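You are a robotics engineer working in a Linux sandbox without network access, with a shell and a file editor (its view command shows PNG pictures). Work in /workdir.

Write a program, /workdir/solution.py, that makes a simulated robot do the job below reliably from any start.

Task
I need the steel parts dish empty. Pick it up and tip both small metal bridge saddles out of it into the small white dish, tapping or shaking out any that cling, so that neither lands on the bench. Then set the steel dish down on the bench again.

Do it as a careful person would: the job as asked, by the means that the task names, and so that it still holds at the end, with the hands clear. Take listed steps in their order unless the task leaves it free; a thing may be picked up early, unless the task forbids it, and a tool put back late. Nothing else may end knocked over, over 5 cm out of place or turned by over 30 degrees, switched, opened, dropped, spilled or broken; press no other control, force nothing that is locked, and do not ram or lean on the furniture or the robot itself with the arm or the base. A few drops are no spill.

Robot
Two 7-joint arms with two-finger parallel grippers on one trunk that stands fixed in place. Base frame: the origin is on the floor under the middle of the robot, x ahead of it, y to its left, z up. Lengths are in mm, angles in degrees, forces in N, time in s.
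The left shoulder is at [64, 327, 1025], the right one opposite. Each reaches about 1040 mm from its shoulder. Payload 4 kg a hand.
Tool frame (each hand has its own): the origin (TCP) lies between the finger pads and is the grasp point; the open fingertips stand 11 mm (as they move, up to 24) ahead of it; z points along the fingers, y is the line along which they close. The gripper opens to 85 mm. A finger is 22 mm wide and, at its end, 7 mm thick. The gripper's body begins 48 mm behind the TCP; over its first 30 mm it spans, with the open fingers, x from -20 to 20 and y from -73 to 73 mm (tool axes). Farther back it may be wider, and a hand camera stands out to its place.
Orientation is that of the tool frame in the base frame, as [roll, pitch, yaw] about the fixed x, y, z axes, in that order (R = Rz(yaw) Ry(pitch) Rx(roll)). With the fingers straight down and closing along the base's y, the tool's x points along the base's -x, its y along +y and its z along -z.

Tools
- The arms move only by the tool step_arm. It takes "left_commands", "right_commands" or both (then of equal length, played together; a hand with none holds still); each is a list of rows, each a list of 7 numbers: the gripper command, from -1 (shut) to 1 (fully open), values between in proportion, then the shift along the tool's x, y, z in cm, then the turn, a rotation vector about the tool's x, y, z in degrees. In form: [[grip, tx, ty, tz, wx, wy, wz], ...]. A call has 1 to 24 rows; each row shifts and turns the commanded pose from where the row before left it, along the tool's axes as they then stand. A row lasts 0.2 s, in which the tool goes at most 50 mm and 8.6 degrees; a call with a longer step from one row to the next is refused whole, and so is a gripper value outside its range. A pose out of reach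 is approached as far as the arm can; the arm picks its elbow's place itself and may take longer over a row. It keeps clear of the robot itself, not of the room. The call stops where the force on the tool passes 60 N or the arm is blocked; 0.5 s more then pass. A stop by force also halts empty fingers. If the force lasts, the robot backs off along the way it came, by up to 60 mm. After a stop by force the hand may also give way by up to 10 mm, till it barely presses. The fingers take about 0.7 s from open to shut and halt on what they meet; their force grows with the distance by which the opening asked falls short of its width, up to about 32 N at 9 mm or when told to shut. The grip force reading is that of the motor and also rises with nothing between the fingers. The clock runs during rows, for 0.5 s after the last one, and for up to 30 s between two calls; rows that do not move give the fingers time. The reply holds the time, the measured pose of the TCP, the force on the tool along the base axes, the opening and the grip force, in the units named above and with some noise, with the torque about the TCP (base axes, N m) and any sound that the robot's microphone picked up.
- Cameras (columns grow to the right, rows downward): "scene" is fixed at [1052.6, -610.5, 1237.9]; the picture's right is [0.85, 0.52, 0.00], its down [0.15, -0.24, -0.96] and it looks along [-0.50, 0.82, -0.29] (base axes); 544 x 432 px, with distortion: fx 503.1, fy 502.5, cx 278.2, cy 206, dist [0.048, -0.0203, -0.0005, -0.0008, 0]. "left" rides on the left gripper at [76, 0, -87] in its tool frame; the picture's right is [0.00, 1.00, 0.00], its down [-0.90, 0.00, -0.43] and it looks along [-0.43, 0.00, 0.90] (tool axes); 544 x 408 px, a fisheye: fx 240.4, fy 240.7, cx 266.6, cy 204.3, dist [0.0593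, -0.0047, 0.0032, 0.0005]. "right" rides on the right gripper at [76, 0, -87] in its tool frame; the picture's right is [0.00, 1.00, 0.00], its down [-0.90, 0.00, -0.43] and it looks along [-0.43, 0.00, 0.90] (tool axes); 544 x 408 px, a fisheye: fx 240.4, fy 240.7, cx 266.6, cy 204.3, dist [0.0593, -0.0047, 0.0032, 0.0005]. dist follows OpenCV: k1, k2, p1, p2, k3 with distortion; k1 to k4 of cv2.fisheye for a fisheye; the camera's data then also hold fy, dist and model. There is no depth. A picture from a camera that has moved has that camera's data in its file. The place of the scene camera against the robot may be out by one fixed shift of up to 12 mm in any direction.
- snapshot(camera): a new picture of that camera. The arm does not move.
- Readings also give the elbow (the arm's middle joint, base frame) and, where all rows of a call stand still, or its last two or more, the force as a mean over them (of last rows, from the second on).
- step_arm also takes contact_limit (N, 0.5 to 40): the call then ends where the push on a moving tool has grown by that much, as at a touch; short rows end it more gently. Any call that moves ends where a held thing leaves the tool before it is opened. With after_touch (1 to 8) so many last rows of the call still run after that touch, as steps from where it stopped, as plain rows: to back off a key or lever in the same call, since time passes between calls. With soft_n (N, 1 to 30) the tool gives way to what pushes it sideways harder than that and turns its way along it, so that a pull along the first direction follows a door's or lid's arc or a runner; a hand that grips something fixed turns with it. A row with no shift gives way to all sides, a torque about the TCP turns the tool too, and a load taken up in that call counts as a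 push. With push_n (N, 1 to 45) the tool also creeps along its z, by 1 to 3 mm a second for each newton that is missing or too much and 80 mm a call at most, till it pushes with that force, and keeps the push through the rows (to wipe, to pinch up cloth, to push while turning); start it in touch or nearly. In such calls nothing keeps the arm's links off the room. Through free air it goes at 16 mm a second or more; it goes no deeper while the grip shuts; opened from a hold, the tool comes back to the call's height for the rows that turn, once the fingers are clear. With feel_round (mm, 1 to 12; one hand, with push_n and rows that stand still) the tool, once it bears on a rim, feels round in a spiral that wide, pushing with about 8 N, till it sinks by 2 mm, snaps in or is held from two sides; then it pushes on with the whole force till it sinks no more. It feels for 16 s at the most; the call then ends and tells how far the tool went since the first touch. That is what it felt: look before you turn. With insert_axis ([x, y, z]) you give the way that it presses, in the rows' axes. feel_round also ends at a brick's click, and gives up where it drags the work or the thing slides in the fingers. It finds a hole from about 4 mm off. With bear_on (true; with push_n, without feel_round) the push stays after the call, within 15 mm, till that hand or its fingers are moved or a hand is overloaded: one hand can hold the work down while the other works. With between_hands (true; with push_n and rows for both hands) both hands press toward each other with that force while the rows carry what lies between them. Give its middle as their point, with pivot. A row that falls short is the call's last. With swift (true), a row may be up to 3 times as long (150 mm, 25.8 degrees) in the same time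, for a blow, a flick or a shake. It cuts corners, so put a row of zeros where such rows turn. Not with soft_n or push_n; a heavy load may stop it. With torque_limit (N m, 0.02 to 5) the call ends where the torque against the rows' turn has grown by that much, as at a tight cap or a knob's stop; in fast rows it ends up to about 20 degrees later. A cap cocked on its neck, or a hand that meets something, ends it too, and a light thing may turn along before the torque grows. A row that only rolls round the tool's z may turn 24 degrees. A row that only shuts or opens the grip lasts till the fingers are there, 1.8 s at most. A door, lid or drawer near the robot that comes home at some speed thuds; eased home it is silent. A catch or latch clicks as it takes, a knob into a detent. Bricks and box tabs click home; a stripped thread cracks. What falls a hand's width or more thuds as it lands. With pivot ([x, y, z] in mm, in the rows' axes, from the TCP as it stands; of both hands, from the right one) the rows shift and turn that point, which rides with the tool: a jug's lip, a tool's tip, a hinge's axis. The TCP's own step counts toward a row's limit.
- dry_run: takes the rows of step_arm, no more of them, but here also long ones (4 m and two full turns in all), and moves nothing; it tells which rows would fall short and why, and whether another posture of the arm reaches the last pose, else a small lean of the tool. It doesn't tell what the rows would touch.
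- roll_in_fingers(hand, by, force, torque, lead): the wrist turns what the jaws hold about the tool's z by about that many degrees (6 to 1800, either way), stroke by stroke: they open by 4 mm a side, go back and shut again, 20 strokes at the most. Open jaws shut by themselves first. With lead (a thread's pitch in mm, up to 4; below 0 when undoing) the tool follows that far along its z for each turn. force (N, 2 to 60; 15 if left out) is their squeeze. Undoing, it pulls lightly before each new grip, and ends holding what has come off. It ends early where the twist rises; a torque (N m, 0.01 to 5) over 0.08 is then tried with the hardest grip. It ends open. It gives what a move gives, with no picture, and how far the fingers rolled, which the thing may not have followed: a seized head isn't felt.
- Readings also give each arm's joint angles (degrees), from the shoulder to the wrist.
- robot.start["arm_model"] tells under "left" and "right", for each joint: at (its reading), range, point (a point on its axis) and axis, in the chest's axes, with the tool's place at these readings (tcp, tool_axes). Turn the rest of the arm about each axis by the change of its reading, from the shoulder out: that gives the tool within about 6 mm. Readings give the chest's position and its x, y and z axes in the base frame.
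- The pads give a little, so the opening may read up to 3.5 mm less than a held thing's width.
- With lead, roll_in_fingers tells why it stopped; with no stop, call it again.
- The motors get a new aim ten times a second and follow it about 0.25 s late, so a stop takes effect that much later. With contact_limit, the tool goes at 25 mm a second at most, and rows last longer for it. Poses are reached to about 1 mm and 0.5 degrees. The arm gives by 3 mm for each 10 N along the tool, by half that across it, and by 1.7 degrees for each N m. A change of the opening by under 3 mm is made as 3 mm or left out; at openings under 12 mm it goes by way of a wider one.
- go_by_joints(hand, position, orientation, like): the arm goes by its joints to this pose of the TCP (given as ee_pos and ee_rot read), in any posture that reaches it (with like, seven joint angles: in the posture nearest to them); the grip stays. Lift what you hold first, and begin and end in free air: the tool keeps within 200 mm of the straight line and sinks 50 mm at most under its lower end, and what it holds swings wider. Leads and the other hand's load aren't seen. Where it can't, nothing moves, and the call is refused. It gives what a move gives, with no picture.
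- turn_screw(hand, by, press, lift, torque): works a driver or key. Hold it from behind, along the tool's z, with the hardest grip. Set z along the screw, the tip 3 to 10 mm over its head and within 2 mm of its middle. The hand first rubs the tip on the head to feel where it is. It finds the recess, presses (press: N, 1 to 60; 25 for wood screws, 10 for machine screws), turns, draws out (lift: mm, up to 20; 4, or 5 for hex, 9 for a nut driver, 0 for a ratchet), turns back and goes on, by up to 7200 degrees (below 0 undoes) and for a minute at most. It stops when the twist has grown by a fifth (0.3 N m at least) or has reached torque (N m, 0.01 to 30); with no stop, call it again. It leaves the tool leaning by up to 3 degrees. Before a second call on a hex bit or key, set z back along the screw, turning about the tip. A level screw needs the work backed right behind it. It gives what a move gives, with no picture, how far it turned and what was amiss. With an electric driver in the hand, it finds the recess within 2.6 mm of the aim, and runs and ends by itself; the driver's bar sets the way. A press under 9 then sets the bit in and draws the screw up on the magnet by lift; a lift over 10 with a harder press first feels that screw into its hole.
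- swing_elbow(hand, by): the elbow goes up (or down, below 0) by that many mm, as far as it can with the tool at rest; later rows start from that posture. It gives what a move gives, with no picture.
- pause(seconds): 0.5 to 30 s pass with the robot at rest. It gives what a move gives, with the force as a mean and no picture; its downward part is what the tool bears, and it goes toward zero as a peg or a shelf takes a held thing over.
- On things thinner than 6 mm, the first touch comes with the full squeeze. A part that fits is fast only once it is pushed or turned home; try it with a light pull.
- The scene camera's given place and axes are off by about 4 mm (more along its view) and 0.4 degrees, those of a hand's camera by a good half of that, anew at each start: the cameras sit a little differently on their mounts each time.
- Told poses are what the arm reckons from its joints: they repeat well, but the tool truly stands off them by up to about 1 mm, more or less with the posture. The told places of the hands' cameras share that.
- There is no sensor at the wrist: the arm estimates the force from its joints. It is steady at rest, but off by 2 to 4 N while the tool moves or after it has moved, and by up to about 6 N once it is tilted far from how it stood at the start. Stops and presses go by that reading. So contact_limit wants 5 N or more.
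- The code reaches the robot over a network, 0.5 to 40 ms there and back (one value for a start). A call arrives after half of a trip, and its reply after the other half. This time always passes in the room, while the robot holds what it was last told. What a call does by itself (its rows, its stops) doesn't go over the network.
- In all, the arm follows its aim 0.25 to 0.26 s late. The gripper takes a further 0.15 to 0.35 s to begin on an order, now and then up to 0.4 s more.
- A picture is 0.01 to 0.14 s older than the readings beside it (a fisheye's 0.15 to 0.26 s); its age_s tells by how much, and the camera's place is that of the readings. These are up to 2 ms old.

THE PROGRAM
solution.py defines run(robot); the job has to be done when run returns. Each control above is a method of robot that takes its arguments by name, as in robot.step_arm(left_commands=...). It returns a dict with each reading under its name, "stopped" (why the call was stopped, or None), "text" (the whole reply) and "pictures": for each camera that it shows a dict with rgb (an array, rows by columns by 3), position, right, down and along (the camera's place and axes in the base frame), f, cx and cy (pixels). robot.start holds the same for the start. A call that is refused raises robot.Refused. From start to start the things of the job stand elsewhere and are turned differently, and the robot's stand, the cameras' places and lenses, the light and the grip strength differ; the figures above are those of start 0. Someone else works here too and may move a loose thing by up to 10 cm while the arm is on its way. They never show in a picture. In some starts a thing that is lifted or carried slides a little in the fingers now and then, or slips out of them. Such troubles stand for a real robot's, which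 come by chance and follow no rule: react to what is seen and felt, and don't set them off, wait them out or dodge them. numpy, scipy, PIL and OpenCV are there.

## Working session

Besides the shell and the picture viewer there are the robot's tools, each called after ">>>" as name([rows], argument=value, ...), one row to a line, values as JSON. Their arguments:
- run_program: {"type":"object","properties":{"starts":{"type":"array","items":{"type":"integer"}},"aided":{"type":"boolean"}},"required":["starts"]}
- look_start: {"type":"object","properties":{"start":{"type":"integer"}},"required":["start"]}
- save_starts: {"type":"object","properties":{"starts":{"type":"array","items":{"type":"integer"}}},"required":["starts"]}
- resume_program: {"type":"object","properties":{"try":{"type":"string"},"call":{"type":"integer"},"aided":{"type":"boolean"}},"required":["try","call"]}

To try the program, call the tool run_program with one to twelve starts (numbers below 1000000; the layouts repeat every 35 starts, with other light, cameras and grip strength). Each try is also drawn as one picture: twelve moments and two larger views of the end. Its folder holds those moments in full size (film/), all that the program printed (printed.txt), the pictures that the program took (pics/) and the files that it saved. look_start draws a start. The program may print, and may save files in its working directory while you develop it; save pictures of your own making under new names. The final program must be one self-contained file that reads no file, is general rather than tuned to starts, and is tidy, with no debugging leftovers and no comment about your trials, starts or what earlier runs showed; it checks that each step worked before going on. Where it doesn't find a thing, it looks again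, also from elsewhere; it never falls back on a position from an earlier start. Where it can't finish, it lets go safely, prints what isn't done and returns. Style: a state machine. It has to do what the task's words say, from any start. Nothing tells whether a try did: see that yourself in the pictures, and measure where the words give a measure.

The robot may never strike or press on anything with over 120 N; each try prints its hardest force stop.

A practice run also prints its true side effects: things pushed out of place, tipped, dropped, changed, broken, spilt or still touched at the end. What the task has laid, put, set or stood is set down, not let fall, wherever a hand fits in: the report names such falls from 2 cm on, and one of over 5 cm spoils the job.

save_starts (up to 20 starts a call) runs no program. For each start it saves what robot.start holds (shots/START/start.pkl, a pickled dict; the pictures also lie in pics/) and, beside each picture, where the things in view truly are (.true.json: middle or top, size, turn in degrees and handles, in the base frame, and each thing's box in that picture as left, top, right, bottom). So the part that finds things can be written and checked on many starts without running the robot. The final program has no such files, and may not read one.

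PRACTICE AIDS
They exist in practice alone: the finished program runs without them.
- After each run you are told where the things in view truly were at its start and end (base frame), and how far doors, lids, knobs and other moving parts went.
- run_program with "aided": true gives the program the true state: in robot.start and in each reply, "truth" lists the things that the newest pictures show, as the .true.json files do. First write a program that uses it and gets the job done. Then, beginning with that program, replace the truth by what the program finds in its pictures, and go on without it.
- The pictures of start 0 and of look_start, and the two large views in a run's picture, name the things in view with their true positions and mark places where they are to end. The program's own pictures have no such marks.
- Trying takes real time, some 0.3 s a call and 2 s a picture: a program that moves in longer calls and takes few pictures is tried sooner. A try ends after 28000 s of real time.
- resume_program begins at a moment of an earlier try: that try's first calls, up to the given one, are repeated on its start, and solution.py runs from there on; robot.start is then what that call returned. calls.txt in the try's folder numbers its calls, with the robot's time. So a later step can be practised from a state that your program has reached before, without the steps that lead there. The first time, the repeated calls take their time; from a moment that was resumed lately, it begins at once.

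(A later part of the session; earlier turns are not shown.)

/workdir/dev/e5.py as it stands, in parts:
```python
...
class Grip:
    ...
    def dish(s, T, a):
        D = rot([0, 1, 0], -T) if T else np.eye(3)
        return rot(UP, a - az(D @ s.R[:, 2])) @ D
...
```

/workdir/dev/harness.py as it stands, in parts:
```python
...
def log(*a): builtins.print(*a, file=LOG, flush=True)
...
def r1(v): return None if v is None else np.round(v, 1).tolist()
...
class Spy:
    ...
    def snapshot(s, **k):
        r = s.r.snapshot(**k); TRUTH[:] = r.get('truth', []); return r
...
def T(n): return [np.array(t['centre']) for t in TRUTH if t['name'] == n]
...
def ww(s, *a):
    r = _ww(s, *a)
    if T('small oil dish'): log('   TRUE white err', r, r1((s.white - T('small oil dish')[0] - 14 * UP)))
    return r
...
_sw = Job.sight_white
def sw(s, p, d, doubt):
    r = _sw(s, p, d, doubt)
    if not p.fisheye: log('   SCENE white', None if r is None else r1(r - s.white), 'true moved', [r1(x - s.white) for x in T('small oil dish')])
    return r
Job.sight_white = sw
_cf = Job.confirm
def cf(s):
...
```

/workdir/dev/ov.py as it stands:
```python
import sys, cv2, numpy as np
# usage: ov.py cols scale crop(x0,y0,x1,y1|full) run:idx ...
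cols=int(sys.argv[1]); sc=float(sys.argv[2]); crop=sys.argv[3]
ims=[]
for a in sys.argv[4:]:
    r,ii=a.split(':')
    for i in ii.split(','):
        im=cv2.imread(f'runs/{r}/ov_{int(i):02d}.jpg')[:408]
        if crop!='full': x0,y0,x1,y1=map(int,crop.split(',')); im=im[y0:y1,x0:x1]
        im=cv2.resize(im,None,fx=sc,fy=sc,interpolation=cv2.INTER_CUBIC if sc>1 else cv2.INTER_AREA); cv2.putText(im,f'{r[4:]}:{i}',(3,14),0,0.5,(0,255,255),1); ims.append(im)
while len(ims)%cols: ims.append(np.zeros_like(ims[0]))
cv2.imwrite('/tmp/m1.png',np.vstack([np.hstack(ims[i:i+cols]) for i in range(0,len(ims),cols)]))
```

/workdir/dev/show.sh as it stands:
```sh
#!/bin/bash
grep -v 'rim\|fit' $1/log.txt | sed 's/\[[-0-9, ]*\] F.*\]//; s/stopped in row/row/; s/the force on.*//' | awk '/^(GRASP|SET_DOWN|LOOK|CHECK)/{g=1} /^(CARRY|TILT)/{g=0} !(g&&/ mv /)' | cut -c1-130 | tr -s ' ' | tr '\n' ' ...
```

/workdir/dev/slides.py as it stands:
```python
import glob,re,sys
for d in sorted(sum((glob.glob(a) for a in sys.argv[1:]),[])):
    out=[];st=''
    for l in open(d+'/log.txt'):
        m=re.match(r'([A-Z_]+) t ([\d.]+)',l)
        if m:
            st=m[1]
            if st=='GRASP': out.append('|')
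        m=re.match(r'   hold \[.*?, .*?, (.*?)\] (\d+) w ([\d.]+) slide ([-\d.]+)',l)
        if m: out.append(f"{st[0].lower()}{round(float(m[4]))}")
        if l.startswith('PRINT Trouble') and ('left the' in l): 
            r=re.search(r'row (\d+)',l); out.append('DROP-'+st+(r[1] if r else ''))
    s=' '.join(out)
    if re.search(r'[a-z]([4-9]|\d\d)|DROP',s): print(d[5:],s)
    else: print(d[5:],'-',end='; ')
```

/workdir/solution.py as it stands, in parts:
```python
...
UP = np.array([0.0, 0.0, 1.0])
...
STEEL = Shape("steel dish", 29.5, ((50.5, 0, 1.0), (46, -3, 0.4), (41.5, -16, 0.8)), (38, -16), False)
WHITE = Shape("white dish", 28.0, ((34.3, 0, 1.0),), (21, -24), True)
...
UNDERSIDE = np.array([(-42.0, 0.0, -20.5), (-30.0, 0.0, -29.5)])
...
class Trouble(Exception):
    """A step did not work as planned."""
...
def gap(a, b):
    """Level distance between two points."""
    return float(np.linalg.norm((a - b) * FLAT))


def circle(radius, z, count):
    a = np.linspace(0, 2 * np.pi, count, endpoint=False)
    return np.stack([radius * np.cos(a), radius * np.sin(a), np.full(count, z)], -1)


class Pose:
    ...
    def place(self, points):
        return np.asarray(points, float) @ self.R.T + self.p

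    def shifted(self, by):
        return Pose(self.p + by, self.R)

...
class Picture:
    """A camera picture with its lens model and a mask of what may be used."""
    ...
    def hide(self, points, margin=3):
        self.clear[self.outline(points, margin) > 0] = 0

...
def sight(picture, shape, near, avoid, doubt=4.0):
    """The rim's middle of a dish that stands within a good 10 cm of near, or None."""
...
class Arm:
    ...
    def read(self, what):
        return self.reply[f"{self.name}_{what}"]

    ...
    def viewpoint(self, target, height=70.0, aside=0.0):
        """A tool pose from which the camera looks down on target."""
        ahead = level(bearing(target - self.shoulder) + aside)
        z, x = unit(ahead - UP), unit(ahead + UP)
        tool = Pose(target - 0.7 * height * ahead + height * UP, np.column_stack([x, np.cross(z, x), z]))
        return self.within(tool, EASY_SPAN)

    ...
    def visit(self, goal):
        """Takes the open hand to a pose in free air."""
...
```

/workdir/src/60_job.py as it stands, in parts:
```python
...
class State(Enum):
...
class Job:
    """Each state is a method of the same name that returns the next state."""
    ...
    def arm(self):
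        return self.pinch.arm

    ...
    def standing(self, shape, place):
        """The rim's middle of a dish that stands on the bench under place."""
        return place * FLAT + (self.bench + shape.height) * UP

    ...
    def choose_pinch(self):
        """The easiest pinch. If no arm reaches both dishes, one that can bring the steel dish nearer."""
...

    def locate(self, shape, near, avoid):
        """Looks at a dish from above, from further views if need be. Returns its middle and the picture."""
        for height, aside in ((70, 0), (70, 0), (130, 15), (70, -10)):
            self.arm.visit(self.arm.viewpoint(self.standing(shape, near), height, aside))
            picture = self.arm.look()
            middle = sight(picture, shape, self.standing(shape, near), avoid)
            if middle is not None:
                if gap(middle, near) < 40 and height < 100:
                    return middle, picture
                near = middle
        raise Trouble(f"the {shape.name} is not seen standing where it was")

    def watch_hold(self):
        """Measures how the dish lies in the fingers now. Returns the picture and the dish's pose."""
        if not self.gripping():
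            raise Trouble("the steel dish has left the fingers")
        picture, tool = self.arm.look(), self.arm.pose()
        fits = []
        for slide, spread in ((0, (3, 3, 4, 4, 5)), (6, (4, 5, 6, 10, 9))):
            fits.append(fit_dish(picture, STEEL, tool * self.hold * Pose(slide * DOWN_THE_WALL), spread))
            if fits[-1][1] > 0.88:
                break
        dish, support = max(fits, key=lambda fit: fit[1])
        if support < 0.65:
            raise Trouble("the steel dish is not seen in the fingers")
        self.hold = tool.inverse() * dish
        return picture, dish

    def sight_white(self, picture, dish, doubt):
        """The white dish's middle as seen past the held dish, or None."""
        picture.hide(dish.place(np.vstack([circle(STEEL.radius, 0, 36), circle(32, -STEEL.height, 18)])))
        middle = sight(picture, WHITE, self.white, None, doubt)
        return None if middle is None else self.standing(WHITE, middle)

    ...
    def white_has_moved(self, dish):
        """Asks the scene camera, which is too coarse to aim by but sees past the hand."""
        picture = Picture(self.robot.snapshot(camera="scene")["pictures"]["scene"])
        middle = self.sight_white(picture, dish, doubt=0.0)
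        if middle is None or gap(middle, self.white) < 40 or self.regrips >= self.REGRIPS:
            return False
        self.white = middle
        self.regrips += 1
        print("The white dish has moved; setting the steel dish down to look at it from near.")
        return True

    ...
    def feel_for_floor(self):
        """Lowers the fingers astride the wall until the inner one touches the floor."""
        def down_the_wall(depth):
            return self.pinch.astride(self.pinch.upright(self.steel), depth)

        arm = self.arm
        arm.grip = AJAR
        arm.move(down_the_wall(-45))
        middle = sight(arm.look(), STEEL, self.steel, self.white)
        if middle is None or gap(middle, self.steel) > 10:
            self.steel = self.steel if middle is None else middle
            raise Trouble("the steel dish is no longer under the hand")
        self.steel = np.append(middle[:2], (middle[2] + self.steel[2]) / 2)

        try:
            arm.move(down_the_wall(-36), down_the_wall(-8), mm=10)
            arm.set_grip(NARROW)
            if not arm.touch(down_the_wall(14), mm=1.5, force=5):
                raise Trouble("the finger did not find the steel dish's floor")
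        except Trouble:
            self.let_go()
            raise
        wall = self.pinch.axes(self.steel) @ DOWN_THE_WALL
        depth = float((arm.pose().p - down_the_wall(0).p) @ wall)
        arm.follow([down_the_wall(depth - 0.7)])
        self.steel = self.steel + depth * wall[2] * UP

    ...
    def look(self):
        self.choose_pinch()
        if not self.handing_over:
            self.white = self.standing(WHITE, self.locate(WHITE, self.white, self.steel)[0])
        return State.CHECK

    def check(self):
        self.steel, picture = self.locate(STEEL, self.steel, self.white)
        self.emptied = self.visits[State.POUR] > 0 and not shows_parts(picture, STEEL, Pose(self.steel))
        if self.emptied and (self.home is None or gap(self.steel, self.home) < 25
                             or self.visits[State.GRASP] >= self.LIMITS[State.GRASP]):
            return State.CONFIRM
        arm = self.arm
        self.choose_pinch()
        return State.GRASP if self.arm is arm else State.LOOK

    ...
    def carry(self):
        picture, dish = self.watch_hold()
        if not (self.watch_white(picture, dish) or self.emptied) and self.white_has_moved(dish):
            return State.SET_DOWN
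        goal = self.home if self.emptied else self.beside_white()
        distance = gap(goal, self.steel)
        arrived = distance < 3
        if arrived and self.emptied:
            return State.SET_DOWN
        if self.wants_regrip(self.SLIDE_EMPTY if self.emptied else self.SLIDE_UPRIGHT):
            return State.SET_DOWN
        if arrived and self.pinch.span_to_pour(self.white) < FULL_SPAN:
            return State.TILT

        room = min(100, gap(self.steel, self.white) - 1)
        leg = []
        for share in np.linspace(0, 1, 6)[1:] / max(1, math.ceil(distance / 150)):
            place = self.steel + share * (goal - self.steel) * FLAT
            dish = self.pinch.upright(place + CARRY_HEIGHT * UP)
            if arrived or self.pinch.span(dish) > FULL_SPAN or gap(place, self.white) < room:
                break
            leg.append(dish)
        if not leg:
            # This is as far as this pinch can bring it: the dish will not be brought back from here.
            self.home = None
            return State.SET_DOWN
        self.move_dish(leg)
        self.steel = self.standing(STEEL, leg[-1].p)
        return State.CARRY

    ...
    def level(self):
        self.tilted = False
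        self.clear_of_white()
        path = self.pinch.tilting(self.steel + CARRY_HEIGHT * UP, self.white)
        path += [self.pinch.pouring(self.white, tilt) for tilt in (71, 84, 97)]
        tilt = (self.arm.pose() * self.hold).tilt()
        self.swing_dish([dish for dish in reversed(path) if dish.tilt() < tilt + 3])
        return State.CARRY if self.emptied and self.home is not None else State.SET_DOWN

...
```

```bash
cd /workdir; cat > dev/brief.sh <<'E'
#!/bin/bash
for d in "$@"; do echo -n "${d##*start}:$(grep -h landed $d/log.txt | sed 's/.*up)//; s/\.0//g' | tr -d ' ') "; grep -h 'TEXT\|Traceback\|Error' $d/log.txt | cut -c1-200; done; echo
E
bash dev/brief.sh runs/017_*; python3 dev/slides.py 'runs/017_*'; echo; for s in 210 214 217; do echo == $s; grep -h 'SCENE\|^[A-Z]\|fit.*white\|TRUE white\|pinch' runs/017_start$s/log.txt | sed -n '1,/^POUR/p' | sed 's/ d \[.*//; s/\.[0-9]//g; s/TRUE white err/e/; s/fit [0-9]* white/w/; s/PRINT.*/MOVED/' | tr -s ' ' | tr -d , | tr '\n' ';'; echo; done
```

```text
210:[[-11,-3,-7],[7,7,-7]] 211:[[-11,5,-7],[8,-6,-7]] 212:[[-11,6,-7],[14,1,-7]] 213:[[6,7,-7],[1,4,-1]] 214:[[9,9,-5],[-2,-8,-7]] 215:[[-13,6,-7],[2,1,-7]] 216:[[13,6,-7],[-9,1,-5]] 217:[[-2,15,-7],[-6,-5,-7]] 218:[[-9,8,-5],[11,4,-5]] 219:[[-8,12,-5],[-6,-5,-7]] 220:[[14,1,-7],[-9,-9,-7]] 221:[[11,1,-5],[-9,-1,-7]] 
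017_start210 -; 017_start211 -; 017_start212 | c2 c2 t2 p2 c4 c4
017_start213 | c0 c7 | c0 c1 t0 p6 c11 | c0 DROP-CARRY5 | c1 c1 DROP-CARRY6 | c1 c0
017_start214 | c0 c0 | c0 t4 p2 c8 c8
017_start215 -; 017_start216 | c1 c1 t2 p5 c7 c8
017_start217 -; 017_start218 | c2 c3 c6 | c1 t3 p2 c5 c3 DROP-CARRY5 | c1 c1
017_start219 | c1 c0 c1 t1 p0 c4 c4 c4
017_start220 -; 017_start221 -; 
== 210
FIND t 0;LOOK t 0; w [882 314 881]; pinch left 1 45 False;CHECK t 9; pinch left 1 40 False;GRASP t 12;CARRY t 24; e False [-41 38 -0]; w [921 279 877]; SCENE white [39 -35 0] true moved [[41 -38 -13]];MOVED;SET_DOWN t 24;LOOK t 30; w [923 275 875]; pinch left 1 40 False;CHECK t 33; pinch left 1 40 False;GRASP t 36;CARRY t 47; e False [-0 -1 -1]; w [921 279 877]; SCENE white [-2 4 0] true moved [[0 1 -13]];CARRY t 49; w [922 272 877]; e False [-0 -1 -1]; w [921 279 877]; SCENE white [-2 4 0] true moved [[0 1 -13]];CARRY t 51; w [921 274 877]; e True [-2 -1 -1];TILT t 51; w [924 273 876]; e True [0 -2 -1];POUR t 54;
== 214
FIND t 0;LOOK t 0; w [838 180 878]; pinch left 1 40 False;CHECK t 10; pinch left 1 40 False;GRASP t 12;CARRY t 24; e False [25 63 -0]; SCENE white None true moved [[-25 -63 -13]];CARRY t 26; e False [25 63 -0]; w [881 151 877]; SCENE white [42 -29 0] true moved [[-25 -63 -13]];MOVED;SET_DOWN t 26;LOOK t 33; w [811 120 874]; w [811 120 875]; pinch left 1 40 False;CHECK t 36; pinch right 1 40 False;LOOK t 47; w [811 120 875]; pinch right 1 40 False;CHECK t 56; pinch right 1 40 False;GRASP t 58;CARRY t 70; w [811 121 876]; e False [0 0 -1]; SCENE white None true moved [[-0 -0 -12]];TILT t 70; w [811 118 876]; e True [0 -1 -1];POUR t 73;
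== 217
FIND t 0;LOOK t 0; w [943 174 878]; pinch left 1 45 False;CHECK t 9; pinch left 1 45 False;GRASP t 12;CARRY t 23; e False [37 30 -0]; w [896 146 877]; SCENE white [-46 -28 0] true moved [[-37 -30 -13]];MOVED;SET_DOWN t 23;LOOK t 30; w [906 142 875]; pinch left 1 40 False;CHECK t 33; pinch left 1 40 False;GRASP t 35;CARRY t 46; e False [0 -1 -0]; w [896 145 877]; SCENE white [-9 2 0] true moved [[-0 1 -13]];CARRY t 48; w [905 146 877]; e True [-0 2 -0];TILT t 48; w [906 139 877]; e True [0 -4 -0];POUR t 51;
```

```bash
cd /workdir; grep -n 'rim.*white' runs/017_start214/log.txt | cut -d: -f2 | tr -s ' ' | tr '\n' ';'; python3 dev/ov.py 3 0.7 full 017_start214:1,2,3,5,6,8
```

```text
 rim 0 white [841.5, 214.0, 878.0] score 0.73; rim 1 white [838.5, 181.0, 878.0] score 0.82; rim 5 white [744.1, 309.8, 877.4] score 0.0; rim 6 white [921.1, 51.8, 877.4] score 0.06; rim 7 white [880.6, 261.8, 877.4] score 0.02; rim 8 white [883.6, 156.8, 877.4] score 0.38; rim 9 white [810.8, 119.6, 877.4] score 0.58; rim 10 white [810.1, 120.3, 877.4] score 0.68; rim 12 white [811.1, 120.3, 877.4] score 0.72; rim 16 white [811.4, 121.9, 876.6] score 0.33; rim 17 white [803.9, 139.9, 876.6] score 0.15; rim 18 white [811.4, 118.9, 876.6] score 0.75; rim 20 white [813.0, 120.2, 876.6] score 0.33; rim 21 white [811.5, 121.7, 876.6] score 0.64; rim 23 white [811.7, 120.1, 876.6] score 0.79;
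```

View /tmp/m1.png

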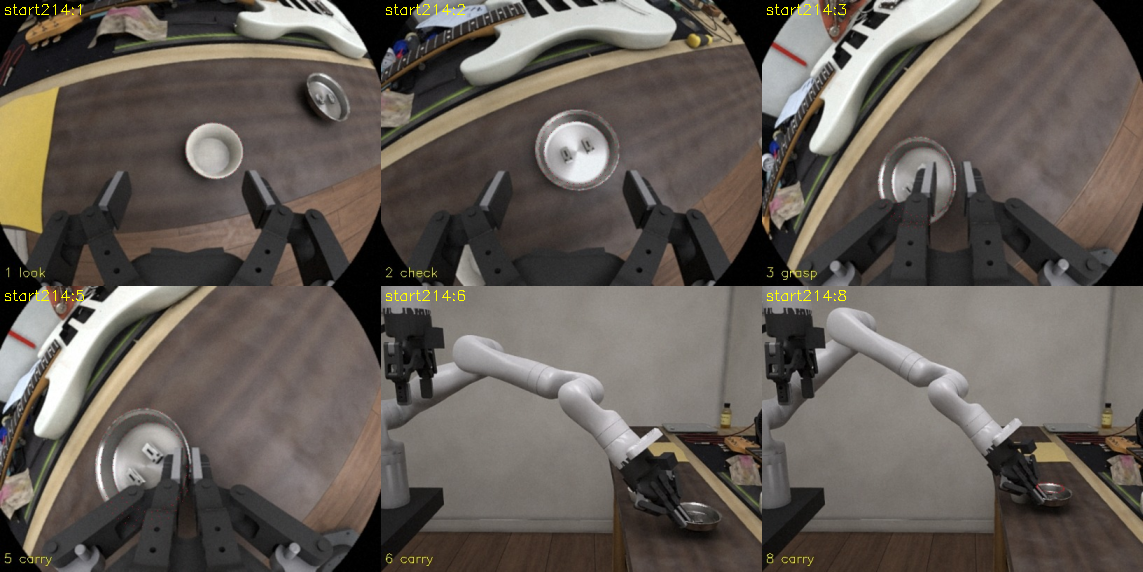

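```bash
cd /workdir; python3 - <<'E'
p='src/60_job.py'; s=open(p).read()
old=s[s.index("    def locate(self"):s.index("    def watch_hold(self)")]
new='''    def locate(self, shape, near, avoid):
        """Looks at a dish from above until two views agree. Returns its middle and the last picture."""
        earlier = None
        for height, aside in ((70, 0), (70, 8), (70, 0), (130, 15), (70, -10), (70, 0)):
            self.arm.visit(self.arm.viewpoint(self.standing(shape, near), height, aside))
            picture = self.arm.look()
            middle = sight(picture, shape, self.standing(shape, near), avoid)
            if middle is not None:
                if earlier is not None and gap(middle, earlier) < 6 and height < 100:
                    return middle, picture
                near = earlier = middle
        raise Trouble(f"the {shape.name} is not seen standing where it was")

'''
s=s.replace(old,new)
old=s[s.index("    def sight_white(self"):s.index("        if middle is None or gap(middle, self.white) < 40")]
new='''    def sight_white(self, picture, dish, margin):
        """The white dish's middle as seen past the held dish, or None."""
        body = np.vstack([circle(STEEL.radius, 0, 36), circle(32, -STEEL.height, 18)])
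        picture.hide(dish.place(body), margin)
        middle = sight(picture, WHITE, self.white, None, doubt=1.0)
        return None if middle is None else self.standing(WHITE, middle)

    def watch_white(self, picture, dish):
        """Measures the white dish's place anew in the hand's picture. Returns whether it is seen."""
        middle = self.sight_white(picture, dish, margin=3)
        self.white = self.white if middle is None else middle
        return middle is not None

    def white_has_moved(self, dish):
        """Asks the scene camera, which is too coarse to aim by but often sees past the hand."""
        picture = Picture(self.robot.snapshot(camera="scene")["pictures"]["scene"])
        middle = self.sight_white(picture, dish, margin=9)
'''
s=s.replace(old,new)
open(p,'w').write(s)
p='dev/harness.py'; s=open(p).read()
s=s.replace("def sw(s, p, d, doubt):\n    r = _sw(s, p, d, doubt)","def sw(s, p, d, margin):\n    r = _sw(s, p, d, margin)")
s=s.replace("_cf = Job.confirm",'''_lo = Job.locate
def lo(s, shape, *a):
    n = len(PICS); r = _lo(s, shape, *a); t = T('small oil dish' if shape is WHITE else 'steel parts dish')
    log('   LOCATED', shape.name[:5], 'views', len(PICS) - n, 'err', [r1((r[0] - x)[:2]) for x in t]); return r
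Job.locate = lo
_cf = Job.confirm''')
open(p,'w').write(s)
E
cat src/*.py dev/harness.py > solution.py; python3 -c "import ast;ast.parse(open('solution.py').read())"
```

```text
(no output)
```

>>> run_program(starts=[222,223,224,225,226,227,228,229,230,231,232,233], aided=true)

```text
start 222: the program ran to its end; ended at 73 s after 51 calls; force stops 0; side effects: none; picture: runs/018_start222/film.png
truly, at the start (base frame, mm): steel parts dish middle [900.0, -100.0, 865.0], turned -90.0 degrees; small oil dish middle [840.0, 180.0, 864.0], turned 82.0 degrees; bridge saddle middle [900.0, -115.0, 867.0], turned -90.0 degrees; bridge saddle middle [900.0, -85.0, 867.0], turned -90.0 degrees
truly, at the end (base frame, mm): steel parts dish middle [899.0, -98.0, 865.0], turned -88.0 degrees; small oil dish middle [840.0, 180.0, 864.0], turned 82.0 degrees; bridge saddle middle [838.0, 174.0, 863.0], turned -113.0 degrees; bridge saddle middle [833.0, 169.0, 857.0], turned 120.0 degrees
truly, parts that move: low e tuning key turns from 0 (shut) to 360 (open) degrees: 0 at the start, 0 to 0 on the way, 0 at the end; felt polishing wheel turns from 0 (shut) to 360 (open) degrees: -0 at the start, -0 to -0 on the way, -0 at the end; a string tuning key turns from 0 (shut) to 360 (open) degrees: 0 at the start, 0 to 0 on the way, 0 at the end; d string tuning key turns from 0 (shut) to 360 (open) degrees: 0 at the start, 0 to 0 on the way, 0 at the end
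Done: the steel dish stands empty; saddles are seen in the white dish and none beside it.

start 223: the program ran to its end; ended at 67 s after 46 calls; force stops 0; side effects: none; picture: runs/018_start223/film.png
truly, at the start (base frame, mm): steel parts dish middle [800.0, -100.0, 865.0], turned -90.0 degrees; small oil dish middle [880.0, 152.0, 864.0], turned 2.0 degrees; bridge saddle middle [800.0, -115.0, 867.0], turned -90.0 degrees; bridge saddle middle [800.0, -85.0, 867.0], turned -90.0 degrees
truly, at the end (base frame, mm): steel parts dish middle [801.0, -102.0, 865.0], turned -93.0 degrees; small oil dish middle [880.0, 152.0, 864.0], turned 2.0 degrees; bridge saddle middle [878.0, 167.0, 857.0], turned 104.0 degrees; bridge saddle middle [877.0, 163.0, 865.0], turned -77.0 degrees
truly, parts that move: fan rotor turns from 0 (shut) to 360 (open) degrees: -0 at the start, -0 to -0 on the way, -0 at the end; fan head turns from -20 (shut) to 20 (open) degrees: 0 at the start, 0 to 0 on the way, 0 at the end; felt polishing wheel turns from 0 (shut) to 360 (open) degrees: -0 at the start, -0 to -0 on the way, -0 at the end; low e tuning key turns from 0 (shut) to 360 (open) degrees: 0 at the start, 0 to 0 on the way, 0 at the end; a string tuning key turns from 0 (shut) to 360 (open) degrees: 0 at the start, 0 to 0 on the way, 0 at the end; rotary tool switch slides from 0 (shut) to 8 (open) mm: 0 at the start, 0 to 0 on the way, 0 at the end
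Done: the steel dish stands empty; saddles are seen in the white dish and none beside it.

start 224: the program ran to its end; ended at 70 s after 50 calls; force stops 0; side effects: none; picture: runs/018_start224/film.png
truly, at the start (base frame, mm): steel parts dish middle [900.0, -150.0, 865.0], turned -90.0 degrees; small oil dish middle [907.0, 167.0, 864.0], turned -112.0 degrees; bridge saddle middle [900.0, -165.0, 867.0], turned -90.0 degrees; bridge saddle middle [900.0, -135.0, 867.0], turned -90.0 degrees
truly, at the end (base frame, mm): steel parts dish middle [896.0, -148.0, 865.0], turned -83.0 degrees; small oil dish middle [907.0, 167.0, 864.0], turned -112.0 degrees; bridge saddle middle [917.0, 157.0, 859.0], turned 11.0 degrees; bridge saddle middle [897.0, 164.0, 857.0], turned 174.0 degrees
truly, parts that move: low e tuning key turns from 0 (shut) to 360 (open) degrees: 0 at the start, 0 to 0 on the way, 0 at the end; a string tuning key turns from 0 (shut) to 360 (open) degrees: 0 at the start, 0 to 0 on the way, 0 at the end; d string tuning key turns from 0 (shut) to 360 (open) degrees: 0 at the start, 0 to 0 on the way, 0 at the end; felt polishing wheel turns from 0 (shut) to 360 (open) degrees: -0 at the start, -0 to -0 on the way, -0 at the end
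Done: the steel dish stands empty; saddles are seen in the white dish and none beside it.

start 225: the program ran to its end; ended at 93 s after 67 calls; force stops 0; side effects: none; picture: runs/018_start225/film.png
truly, at the start (base frame, mm): steel parts dish middle [900.0, -150.0, 865.0], turned -90.0 degrees; small oil dish middle [903.0, 110.0, 864.0], turned 36.0 degrees; bridge saddle middle [900.0, -165.0, 867.0], turned -90.0 degrees; bridge saddle middle [900.0, -135.0, 867.0], turned -90.0 degrees
truly, at the end (base frame, mm): steel parts dish middle [894.0, -148.0, 865.0], turned -73.0 degrees; small oil dish middle [903.0, 110.0, 864.0], turned 36.0 degrees; bridge saddle middle [912.0, 106.0, 859.0], turned 153.0 degrees; bridge saddle middle [891.0, 114.0, 857.0], turned 114.0 degrees
truly, parts that move: low e tuning key turns from 0 (shut) to 360 (open) degrees: 0 at the start, 0 to 0 on the way, 0 at the end; felt polishing wheel turns from 0 (shut) to 360 (open) degrees: -0 at the start, -0 to -0 on the way, -0 at the end; a string tuning key turns from 0 (shut) to 360 (open) degrees: 0 at the start, 0 to 0 on the way, 0 at the end; d string tuning key turns from 0 (shut) to 360 (open) degrees: 0 at the start, 0 to 0 on the way, 0 at the end
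Done: the steel dish stands empty; saddles are seen in the white dish and none beside it.

start 226: the program ran to its end; ended at 75 s after 51 calls; force stops 0; side effects: none; picture: runs/018_start226/film.png
truly, at the start (base frame, mm): steel parts dish middle [850.0, -50.0, 865.0], turned -90.0 degrees; small oil dish middle [818.0, 297.0, 864.0], turned -155.0 degrees; bridge saddle middle [850.0, -65.0, 867.0], turned -90.0 degrees; bridge saddle middle [850.0, -35.0, 867.0], turned -90.0 degrees
truly, at the end (base frame, mm): steel parts dish middle [849.0, -50.0, 865.0], turned -88.0 degrees; small oil dish middle [818.0, 297.0, 864.0], turned -155.0 degrees; bridge saddle middle [823.0, 288.0, 857.0], turned 3.0 degrees; bridge saddle middle [806.0, 291.0, 859.0], turned -62.0 degrees
truly, parts that move: low e tuning key turns from 0 (shut) to 360 (open) degrees: 0 at the start, 0 to 0 on the way, 0 at the end; a string tuning key turns from 0 (shut) to 360 (open) degrees: 0 at the start, 0 to 0 on the way, 0 at the end; d string tuning key turns from 0 (shut) to 360 (open) degrees: 0 at the start, 0 to 0 on the way, 0 at the end; felt polishing wheel turns from 0 (shut) to 360 (open) degrees: -0 at the start, -0 to -0 on the way, -0 at the end
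Done: the steel dish stands empty; saddles are seen in the white dish and none beside it.

start 227: the program ran to its end; ended at 67 s after 45 calls; force stops 0; side effects: none; picture: runs/018_start227/film.png
truly, at the start (base frame, mm): steel parts dish middle [850.0, -50.0, 865.0], turned -90.0 degrees; small oil dish middle [868.0, 197.0, 864.0], turned 168.0 degrees; bridge saddle middle [850.0, -65.0, 867.0], turned -90.0 degrees; bridge saddle middle [850.0, -35.0, 867.0], turned -90.0 degrees
truly, at the end (base frame, mm): steel parts dish middle [847.0, -50.0, 865.0], turned -90.0 degrees; small oil dish middle [868.0, 197.0, 864.0], turned 168.0 degrees; bridge saddle middle [876.0, 188.0, 857.0], turned 102.0 degrees; bridge saddle middle [866.0, 209.0, 857.0], turned -49.0 degrees
truly, parts that move: felt polishing wheel turns from 0 (shut) to 360 (open) degrees: -0 at the start, -0 to -0 on the way, -0 at the end; low e tuning key turns from 0 (shut) to 360 (open) degrees: 0 at the start, 0 to 0 on the way, 0 at the end; a string tuning key turns from 0 (shut) to 360 (open) degrees: 0 at the start, 0 to 0 on the way, 0 at the end
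Done: the steel dish stands empty; saddles are seen in the white dish and none beside it.

start 228: the program ran to its end; ended at 65 s after 44 calls; force stops 0; side effects: none; picture: runs/018_start228/film.png
truly, at the start (base frame, mm): steel parts dish middle [800.0, -100.0, 865.0], turned -90.0 degrees; small oil dish middle [798.0, 129.0, 864.0], turned 156.0 degrees; bridge saddle middle [800.0, -115.0, 867.0], turned -90.0 degrees; bridge saddle middle [800.0, -85.0, 867.0], turned -90.0 degrees
truly, at the end (base frame, mm): steel parts dish middle [800.0, -104.0, 865.0], turned -90.0 degrees; small oil dish middle [798.0, 129.0, 864.0], turned 156.0 degrees; bridge saddle middle [795.0, 127.0, 857.0], turned -140.0 degrees
truly, parts that move: felt polishing wheel turns from 0 (shut) to 360 (open) degrees: -0 at the start, -0 to -0 on the way, -0 at the end; low e tuning key turns from 0 (shut) to 360 (open) degrees: 0 at the start, 0 to 0 on the way, 0 at the end; a string tuning key turns from 0 (shut) to 360 (open) degrees: 0 at the start, 0 to 0 on the way, 0 at the end
Done: the steel dish stands empty; saddles are seen in the white dish and none beside it.

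start 229: the program ran to its end; ended at 75 s after 51 calls; force stops 0; side effects: none; picture: runs/018_start229/film.png
truly, at the start (base frame, mm): steel parts dish middle [850.0, -100.0, 865.0], turned -90.0 degrees; small oil dish middle [730.0, 262.0, 864.0], turned -90.0 degrees; bridge saddle middle [850.0, -115.0, 867.0], turned -90.0 degrees; bridge saddle middle [850.0, -85.0, 867.0], turned -90.0 degrees
truly, at the end (base frame, mm): steel parts dish middle [847.0, -101.0, 865.0], turned -91.0 degrees; small oil dish middle [730.0, 262.0, 864.0], turned -90.0 degrees; bridge saddle middle [741.0, 255.0, 857.0], turned -108.0 degrees; bridge saddle middle [720.0, 252.0, 857.0], turned 27.0 degrees
truly, parts that move: low e tuning key turns from 0 (shut) to 360 (open) degrees: 0 at the start, 0 to 0 on the way, 0 at the end; felt polishing wheel turns from 0 (shut) to 360 (open) degrees: -0 at the start, -0 to -0 on the way, -0 at the end; a string tuning key turns from 0 (shut) to 360 (open) degrees: 0 at the start, 0 to 0 on the way, 0 at the end
Done: the steel dish stands empty; saddles are seen in the white dish and none beside it.

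start 230: the program ran to its end; ended at 85 s after 51 calls; force stops 0; side effects: none; picture: runs/018_start230/film.png
truly, at the start (base frame, mm): steel parts dish middle [850.0, -50.0, 865.0], turned -90.0 degrees; small oil dish middle [822.0, 106.0, 864.0], turned -106.0 degrees; bridge saddle middle [850.0, -65.0, 867.0], turned -90.0 degrees; bridge saddle middle [850.0, -35.0, 867.0], turned -90.0 degrees
truly, at the end (base frame, mm): steel parts dish middle [849.0, -51.0, 865.0], turned -90.0 degrees; small oil dish middle [822.0, 106.0, 864.0], turned -106.0 degrees; bridge saddle middle [825.0, 93.0, 857.0], turned 78.0 degrees; bridge saddle middle [815.0, 110.0, 857.0], turned -120.0 degrees
truly, parts that move: felt polishing wheel turns from 0 (shut) to 360 (open) degrees: -0 at the start, -0 to -0 on the way, -0 at the end; rotary tool switch slides from 0 (shut) to 8 (open) mm: 0 at the start, 0 to 0 on the way, 0 at the end
Done: the steel dish stands empty; saddles are seen in the white dish and none beside it.

start 231: the program ran to its end; ended at 65 s after 44 calls; force stops 0; side effects: none; picture: runs/018_start231/film.png
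truly, at the start (base frame, mm): steel parts dish middle [800.0, -50.0, 865.0], turned -90.0 degrees; small oil dish middle [691.0, 167.0, 864.0], turned 128.0 degrees; bridge saddle middle [800.0, -65.0, 867.0], turned -90.0 degrees; bridge saddle middle [800.0, -35.0, 867.0], turned -90.0 degrees
truly, at the end (base frame, mm): steel parts dish middle [801.0, -57.0, 865.0], turned -92.0 degrees; small oil dish middle [691.0, 167.0, 864.0], turned 128.0 degrees
truly, parts that move: felt polishing wheel turns from 0 (shut) to 360 (open) degrees: -0 at the start, -0 to -0 on the way, -0 at the end; low e tuning key turns from 0 (shut) to 360 (open) degrees: 0 at the start, 0 to 0 on the way, 0 at the end
Done: the steel dish stands empty; saddles are seen in the white dish and none beside it.

start 232: the program ran to its end; ended at 66 s after 44 calls; force stops 0; side effects: none; picture: runs/018_start232/film.png
truly, at the start (base frame, mm): steel parts dish middle [850.0, -100.0, 865.0], turned -90.0 degrees; small oil dish middle [816.0, 154.0, 864.0], turned 107.0 degrees; bridge saddle middle [850.0, -115.0, 867.0], turned -90.0 degrees; bridge saddle middle [850.0, -85.0, 867.0], turned -90.0 degrees
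truly, at the end (base frame, mm): steel parts dish middle [850.0, -99.0, 865.0], turned -88.0 degrees; small oil dish middle [816.0, 154.0, 864.0], turned 107.0 degrees; bridge saddle middle [819.0, 150.0, 857.0], turned 133.0 degrees; bridge saddle middle [803.0, 159.0, 857.0], turned -41.0 degrees
truly, parts that move: felt polishing wheel turns from 0 (shut) to 360 (open) degrees: -0 at the start, -0 to -0 on the way, -0 at the end; low e tuning key turns from 0 (shut) to 360 (open) degrees: 0 at the start, 0 to 0 on the way, 0 at the end; a string tuning key turns from 0 (shut) to 360 (open) degrees: 0 at the start, 0 to 0 on the way, 0 at the end
Done: the steel dish stands empty; saddles are seen in the white dish and none beside it.

start 233: the program ran to its end; ended at 64 s after 44 calls; force stops 0; side effects: none; picture: runs/018_start233/film.png
truly, at the start (base frame, mm): steel parts dish middle [800.0, -100.0, 865.0], turned -90.0 degrees; small oil dish middle [829.0, 67.0, 864.0], turned -154.0 degrees; bridge saddle middle [800.0, -115.0, 867.0], turned -90.0 degrees; bridge saddle middle [800.0, -85.0, 867.0], turned -90.0 degrees
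truly, at the end (base frame, mm): steel parts dish middle [799.0, -102.0, 865.0], turned -90.0 degrees; small oil dish middle [829.0, 67.0, 864.0], turned -154.0 degrees; bridge saddle middle [814.0, 68.0, 857.0], turned 165.0 degrees; bridge saddle middle [838.0, 73.0, 857.0], turned 152.0 degrees
truly, parts that move: felt polishing wheel turns from 0 (shut) to 360 (open) degrees: -0 at the start, -0 to -0 on the way, -0 at the end; rotary tool switch slides from 0 (shut) to 8 (open) mm: 0 at the start, 0 to 0 on the way, 0 at the end; low e tuning key turns from 0 (shut) to 360 (open) degrees: 0 at the start, 0 to 0 on the way, 0 at the end
Done: the steel dish stands empty; saddles are seen in the white dish and none beside it.
```

```bash
cd /workdir; bash dev/brief.sh runs/018_*; python3 dev/slides.py 'runs/018_*'; echo; grep -h LOCATED runs/018_*/log.txt | awk '{print $4}' | sort | uniq -c | tr '\n' ' '; grep -h LOCATED runs/018_*/log.txt | sed 's/.*err//' | tr -d '[],' | awk '{e=sqrt($1*$1+$2*$2); if(e>m)m=e; s+=e; n++} END{print "mean",s/n,"max",m}'; grep -h SCENE runs/018_*/log.txt | sed 's/ *SCENE white //; s/ true.*//; s/, 0.0\]/]/' | tr '\n' ' '; echo; for s in 225 230; do grep -h '^[A-Z]\|pinch\|slide' runs/018_start$s/log.txt | sed 's/.*slide//; s/PRINT.*//; s/ t .*//' | tr -s ' ' | tr -d '\n' | cut -c1-420; echo; done; grep -n -i "slid\|Trouble" runs/018_start225/printed.txt
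```

```text
222:[[-4,-5,-1],[-7,-11,-7]] 223:[[13,7,-7],[11,4,1]] 224:[[-13,6,-5],[1,-10,-7]] 225:[[-7,7,-5],[8,-10,-7]] 226:[[-10,-3,-7],[4,-13,-5]] 227:[[-12,1,-7],[11,6,-7]] 228:[[-8,-13,-4],[3,-2,-7]] 229:[[-13,4,-7],[-1,-14,-7]] 230:[[-6,-12,-7],[8,2,-7]] 231:[[-9,-8,-7],[6,-9,-4]] 232:[[-4,-3,-7],[14,2,-7]] 233:[[15,-3,-7],[-7,8,-7]] 
018_start222 | c1 c1 c1 t1 p4 c4 c4 c4
018_start223 -; 018_start224 -; 018_start225 -; 018_start226 -; 018_start227 -; 018_start228 | c2 c2 t2 p3 c4 c4
018_start229 -; 018_start230 -; 018_start231 | c2 c3 t2 p3 c3 c4
018_start232 -; 018_start233 -; 
     48 2       1 3 mean 2.921 max 5.59017
[-7.1, 2.6] [-7.1, 2.6] [-7.1, 2.6] [-2.0, -4.3] [-1.0, -3.4] [-12.2, 11.5] None None [-5.6, 15.3] [-4.0, -5.2] None None None 
FINDLOOK pinch left 1 50 FalseCHECK pinch left 1 55 FalseGRASPCARRY 1.4CARRY 1.5TILT 1.8POUR 2.5LEVELCARRY 1.7CARRY 1.5SET_DOWNCHECK pinch left 1 55 FalseGRASPCARRY 1.8CARRY 2.0SET_DOWNCHECK pinch left 1 55 FalseCONFIRMEND {'FIND': 1, 'LOOK': 1, 'CHECK': 3, 'GRASP': 2, 'CARRY': 6, 'TILT': 1, 'POUR': 1, 'LEVEL': 1, 'SET_DOWN': 2, 'CONFIRM': 1}

FINDLOOK pinch right 1 40 FalseCHECK pinch right 1 40 FalseGRASPCARRY 0.6CARRY 0.7TILT 0.9POUR 0.6LEVELCARRY 0.8CARRY 0.6SET_DOWNCHECK pinch right 1 40 FalseCONFIRMEND {'FIND': 1, 'LOOK': 1, 'CHECK': 2, 'GRASP': 1, 'CARRY': 4, 'TILT': 1, 'POUR': 1, 'LEVEL': 1, 'SET_DOWN': 1, 'CONFIRM': 1}
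```

```bash
cd /workdir; sed -n '/^LEVEL/,/^GRASP/p' runs/018_start225/log.txt | grep -v 'rim\|TRUE white\|fit.*white' | sed 's/\.0\b//g; s/the force on.*//; s/saddles.*//' | tr -s ' ' | tr -d ",'" | cut -c1-140; sed -n '1,/^GRASP/p' runs/018_start230/log.txt | grep -v rim | sed 's/\.0\b//g; s/ F .*//' | tr -s ' ' | tr -d ",'" | cut -c1-100 | head -14;  grep '^[A-Z]' runs/018_start230/log.txt | tr '\n' ' ' | cut -c1-250
```

```text
LEVEL t 37.2
 mv l 41 True [1.9 0.4] [28 58 4 63 7 4 12] F [0.2 0.5 -2.5] 
CARRY t 41
 fit 12 steel [895.4 -11.8 893.9] d [3.4 -1 1.5] tilt 1 sup 0.88
 fit 12 steel [899 -11.6 892.3] d [2.7 1.8 5.7] tilt 3 sup 0.86
 hold [2 -2.3 -2.2] 2 w 5.7 slide 1.7
 TRUE err [-2.9 0.7 -3.5] tilt 1 [2] 
 mv l 44 True [2.2 0.1] [34 68 2 42 8 15 14] F [0.7 0.3 -4.3] 
CARRY t 44
 fit 13 steel [897.9 -144.6 892.4] d [-0.1 -0.6 1.3] tilt 1 sup 0.93
 hold [1.9 -3 -1] 3 w 5.7 slide 1.5
 TRUE err [-3.6 0.6 -2.1] tilt 1 [1] 
SET_DOWN t 44
 mv l 45 True [2 0.3] [34 69 2 41 8 15 14] F [-1.1 -1 -4] 
 mv l 47.5 False [24.9 0.5] [34 69 3 42 8 14 14] F [-0.6 -0.4 -1.1] stopped in row 10 (left hand): 
 mv l 49 True [0.2 0.4] [34 70 3 41 8 15 14] F [-1.3 -0.8 0.4] 
 mv l 50.5 True [0.3 0.4] [35 66 3 40 8 19 13] F [0.5 -0.4 1.3] 
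CHECK t 50.5
 mv l 52.2 True [0.6 0.3] [29 60 0 41 -1 34 1] F [0.7 -2.1 -0.2] 
 fit 14 steel [898.7 -143.8 875.1] d [0.5 0.1 -2.5] tilt 0 sup 0.99
 mv l 53.5 True [0.6 0.5] [35 60 9 42 1 34 -13] F [0.7 -0.9 -0.5] 
 fit 15 steel [818.2 -111.1 875] d [0.5 -0.3 -2.7] tilt 0 sup 1
 mv l 54.8 True [0.9 0.4] [30 50 0 64 1 21 0] F [1 -0.7 0.4] 
 fit 16 steel [818.4 -111.2 875.1] d [0.2 -0.1 -2.5] tilt 0 sup 1
 LOCATED steel views 3 err [[2.4 0.8]]
 parts 16 steel False
 pinch left 1 55 False
GRASP t 54.8
FIND t 0
 mv l 10 True [0.4 0.2] [14 25 -13 86 13 25 -10]
 mv l 11.8 True [1 0.2] [-1 17 -10 98 8 21 -7]
LOOK t 11.8
 mv l 13.4 True [0.3 0.2] [-3 14 -12 85 5 37 -4]
 mv r 31 True [0.9 0.2] [30 50 1 64 -3 21 3]
 fit 3 white [822.1 106.8 878.6] d [0.1 -0.7 0.6] tilt 0 sup 1
 mv r 32.4 True [1 0] [22 51 -10 62 -3 23 15]
 fit 4 white [821.8 107.9 878.4] d [-0.3 -0.4 0.4] tilt 0 sup 1
 LOCATED white views 2 err [[-0.2 1.9]]
 pinch right 1 40 False
CHECK t 32.4
 mv r 34 True [1.2 0.3] [20 45 2 75 -5 16 4]
 fit 5 steel [849.5 -48.9 879.9] d [0.5 -0.4 0.4] tilt 0 sup 1
FIND t 0.0 LOOK t 11.8 CHECK t 32.4 GRASP t 35.4 CARRY t 47.4 CARRY t 49.4 TILT t 49.4 POUR t 52.3 LEVEL t 55.7 CARRY t 60.0 CARRY t 61.9 SET_DOWN t 61.9 CHECK t 68.3 CONFIRM t 71.5 PRINT Done: the steel dish stands empty; saddles are seen in the whi
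```

```bash
cd /workdir; grep -m2 'rim 0' runs/018_start230/log.txt; sed -n '1,125p' src/60_job.py
```

```text
   rim 0 steel [1014.0, 128.5, 879.5] score 0.21
   rim 0 white [837.0, 98.5, 878.0] score 0.71


# ---------------------------------------------------------------- the job

class State(Enum):
    FIND = auto()           # both dishes, roughly
    LOOK = auto()           # choose the arm and look at the white dish from near
    CHECK = auto()          # look into the steel dish as it stands on the bench
    GRASP = auto()
    CARRY = auto()          # one leg: toward the white dish or, once empty, back
    TILT = auto()
    POUR = auto()
    SHAKE = auto()
    LEVEL = auto()
    SET_DOWN = auto()
    RESCUE = auto()         # lift the steel dish off the white one after a fall
    CONFIRM = auto()        # look into the white dish and round it
    GIVE_UP = auto()
    DONE = auto()


class Job:
    """Each state is a method of the same name that returns the next state."""

    LIMITS = {State.FIND: 5, State.LOOK: 16, State.GRASP: 14, State.POUR: 4, State.RESCUE: 6}
    REGRIPS = 5
    # How far the dish may have slid in the fingers before it is gripped anew.
    SLIDE_UPRIGHT, SLIDE_TILTED, SLIDE_EMPTY = 4.0, 11.0, 9.0

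    def __init__(self, robot):
        self.robot = robot
        self.arms = [Arm(robot, "left"), Arm(robot, "right")]
        self.visits = Counter()
        self.bench, self.bench_felt = BENCH_GUESS[2], False
        self.steel = self.white = None      # the rims' middles, as they stand on the bench
        self.home = None                    # where the steel dish goes back to
        self.pinch = None
        self.hold = None                    # the held dish in the tool frame
        self.first_hold = self.first_width = None
        self.tilted = self.emptied = self.handing_over = False
        self.regrips = 0
        self.trouble = "the saddles stay in the steel dish"

    @property
    def arm(self):
        return self.pinch.arm

    def run(self):
        state = State.FIND
        while state is not State.DONE:
            self.visits[state] += 1
            if self.visits[state] > self.LIMITS.get(state, 80):
                state = State.GIVE_UP
            try:
                state = getattr(self, state.name.lower())()
            except (Trouble, self.robot.Refused) as trouble:
                self.trouble = str(trouble)
                print(f"Trouble in {state.name}: {trouble}")
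                state = self.after_trouble(state)

    def after_trouble(self, state):
        if state is State.GIVE_UP:
            return State.DONE
        if self.hold is not None:
            return State.LEVEL if self.tilted and self.gripping() else State.SET_DOWN
        if state in (State.FIND, State.LOOK, State.CHECK) and self.visits[State.TILT]:
            return State.RESCUE
        return State.LOOK if state in (State.GRASP, State.SET_DOWN) else State.FIND

    # ------------------------------------------------------------ planning

    def standing(self, shape, place):
        """The rim's middle of a dish that stands on the bench under place."""
        return place * FLAT + (self.bench + shape.height) * UP

    def beside_white(self):
        """Where tilting begins: between the dishes, so surely over the bench."""
        distance = gap(self.steel, self.white)
        if distance < BESIDE + 30:
            return self.steel
        return self.standing(STEEL, self.white + (self.steel - self.white) * BESIDE / distance)

    def choose_pinch(self):
        """The easiest pinch. If no arm reaches both dishes, one that can bring the steel dish nearer."""
        goal = self.home if self.emptied else self.beside_white()

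        def rank(pinch):
            taking, going = pinch.span_over(self.steel), pinch.span_over(goal)
            if not self.emptied:
                going = max(going, pinch.span_to_pour(self.white))
            span = taking if going > FULL_SPAN else max(taking, going)
            crowding = max(pinch.crowding(pinch.upright(place), self.white) for place in (self.steel, goal))
            cost = max(span - EASY_SPAN, 0) + 0.01 * span + 3 * crowding + 3 * pinch.arm.resting
            return taking > FULL_SPAN, going > FULL_SPAN, cost + pinch.awkwardness(self.steel, self.white)

        self.pinch = min(pinches([self.arm] if self.emptied else self.arms), key=rank)
        out_of_reach, self.handing_over, _ = rank(self.pinch)
        if out_of_reach:
            raise Trouble("the steel dish is out of reach")
        self.make_way(self.arm)

    def choose_fallen_pinch(self, fallen):
        """Takes the pinch that needs the least turning. Returns the dish's pose with x toward that pinch."""
        def cost(option):
            pinch, dish = option
            span = max(self.arm.span(pinch.astride(dish, depth)) for depth in (-60, 0))
            lack = pinch.crowding(dish, self.white) + max(span - EASY_SPAN, 0)
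            return 5 * lack + dish.offset(pinch.upright(dish.p))[1] + 0.5 * abs(pinch.lean - 40)

        dishes = [fallen * Pose(np.zeros(3), turn(UP, angle)) for angle in range(0, 360, 10)]
        self.pinch, dish = min(((pinch, dish) for pinch in pinches([self.arm]) for dish in dishes), key=cost)
        return dish

    def clear_of_white(self):
        """Moves the place meant for the steel dish away from the white dish, if that has come too near."""
        if gap(self.steel, self.white) < 95:
            self.steel = self.standing(STEEL, self.white + BESIDE * unit((self.steel - self.white) * FLAT))

    def make_way(self, arm):
        for other in self.arms:
            if other is not arm:
                other.park()

    # ------------------------------------------------------------ looking
```

```bash
cd /workdir; python3 - <<'E'
p='src/60_job.py'; s=open(p).read()
def rep(a,b):
    global s
    assert s.count(a)==1,(a,s.count(a)); s=s.replace(a,b)
rep('''        if out_of_reach:
            raise Trouble("the steel dish is out of reach")
''','''        if out_of_reach and self.emptied:
            self.home = self.steel
        elif out_of_reach:
            raise Trouble("the steel dish is out of reach")
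''')
rep('''        if self.emptied and (self.home is None or gap(self.steel, self.home) < 25
                             or self.visits[State.GRASP] >= self.LIMITS[State.GRASP]):
            return State.CONFIRM
        arm = self.arm
        self.choose_pinch()
''','''        arm = self.arm
        self.choose_pinch()
        may_grasp = self.visits[State.GRASP] < self.LIMITS[State.GRASP]
        if self.emptied and (gap(self.steel, self.home) < 25 or not may_grasp):
            return State.CONFIRM
''')
rep('''            # This is as far as this pinch can bring it: the dish will not be brought back from here.
            self.home = None
''','''            # This is as far as this pinch can bring it, so this is where it will stand in the end.
            self.home = self.steel
''')
rep("State.CARRY if self.emptied and self.home is not None else","State.CARRY if self.emptied else")
rep('''    GRASP = auto()
''','''    GRASP = auto()          # pinch its wall and lift it a little
''')
rep('''    TILT = auto()
    POUR = auto()
    SHAKE = auto()
    LEVEL = auto()
''','''    TILT = auto()           # bring the lip over the white dish and check the aim
    POUR = auto()
    SHAKE = auto()          # for a saddle that clings
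    LEVEL = auto()          # back to upright, beside the white dish
''')
open(p,'w').write(s)
E
sed -n '/    def check(self)/,/    def tilt(self)/p' src/60_job.py; cat src/*.py > solution.py; python3 -c "import ast;ast.parse(open('solution.py').read())"; grep -n "home" solution.py | wc -l; awk 'length>110' solution.py
```

```text
    def check(self):
        self.steel, picture = self.locate(STEEL, self.steel, self.white)
        self.emptied = self.visits[State.POUR] > 0 and not shows_parts(picture, STEEL, Pose(self.steel))
        arm = self.arm
        self.choose_pinch()
        may_grasp = self.visits[State.GRASP] < self.LIMITS[State.GRASP]
        if self.emptied and (gap(self.steel, self.home) < 25 or not may_grasp):
            return State.CONFIRM
        return State.GRASP if self.arm is arm else State.LOOK

    def grasp(self):
        arm = self.arm
        self.feel_for_floor()
        expected = self.pinch.upright(self.steel)
        self.hold = arm.pose().inverse() * expected
        arm.set_grip(SHUT)
        picture = arm.look()
        dish, support = fit_dish(picture, STEEL, expected, (3, 3, 5, 1, 1))
        if not self.gripping() or support < 0.7:
            raise Trouble("the pinch has missed the wall")

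        # The touch gives the true height, and with it the camera's error along its view.
        felt = self.steel[2] - STEEL.height
        self.bench, self.bench_felt = min(felt, self.bench) if self.bench_felt else felt, True
        error = (self.bench + STEEL.height - dish.p[2]) / picture.axes[2, 2]
        arm.camera_shift += error
        dish = dish.shifted(error * picture.axes[2])

        self.steel, self.white = dish.p, self.standing(WHITE, self.white)
        self.home = self.steel if self.home is None else self.home
        self.hold = self.first_hold = arm.pose().inverse() * dish
        self.first_width = arm.read("width")
        self.move_dish([self.pinch.upright(self.steel + CARRY_HEIGHT * UP)], mm=8)
        return State.CARRY

    def carry(self):
        picture, dish = self.watch_hold()
        if not (self.watch_white(picture, dish) or self.emptied) and self.white_has_moved(dish):
            return State.SET_DOWN
        goal = self.home if self.emptied else self.beside_white()
        distance = gap(goal, self.steel)
        arrived = distance < 3
        if arrived and self.emptied:
            return State.SET_DOWN
        if self.wants_regrip(self.SLIDE_EMPTY if self.emptied else self.SLIDE_UPRIGHT):
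            return State.SET_DOWN
        if arrived and self.pinch.span_to_pour(self.white) < FULL_SPAN:
            return State.TILT

        room = min(100, gap(self.steel, self.white) - 1)
        leg = []
        for share in np.linspace(0, 1, 6)[1:] / max(1, math.ceil(distance / 150)):
            place = self.steel + share * (goal - self.steel) * FLAT
            dish = self.pinch.upright(place + CARRY_HEIGHT * UP)
            if arrived or self.pinch.span(dish) > FULL_SPAN or gap(place, self.white) < room:
                break
            leg.append(dish)
        if not leg:
            # This is as far as this pinch can bring it, so this is where it will stand in the end.
            self.home = self.steel
            return State.SET_DOWN
        self.move_dish(leg)
        self.steel = self.standing(STEEL, leg[-1].p)
        return State.CARRY

    def tilt(self):
7
    """Whether a small, light grey thing lies on the bench round the first of dishes: (shape, middle) pairs."""
            path.append(dish.shifted((np.interp(u, [0, 0.25], lows) - dish.place(UNDERSIDE)[:, 2].min()) * UP))
```

```bash
cd /workdir; python3 - <<'E'
p='src/40_rims.py'; s=open(p).read()
s=s.replace('''"""Whether a small, light grey thing lies on the bench round the first of dishes: (shape, middle) pairs."""''','''"""Whether a small, light grey thing lies round the first of dishes, given as (shape, middle) pairs."""''')
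open(p,'w').write(s)
p='src/50_arm.py'; s=open(p).read()
a='''            path.append(dish.shifted((np.interp(u, [0, 0.25], lows) - dish.place(UNDERSIDE)[:, 2].min()) * UP))
'''
assert a in s
s=s.replace(a,'''            lift = np.interp(u, [0, 0.25], lows) - dish.place(UNDERSIDE)[:, 2].min()
            path.append(dish.shifted(lift * UP))
''')
open(p,'w').write(s)
E
cat src/*.py > solution.py; python3 -c "import ast;ast.parse(open('solution.py').read())"; cp solution.py dev/solution_019.py; md5sum solution.py
```

```text
6427a81b6d9445e864f764bb2a370986  solution.py
```

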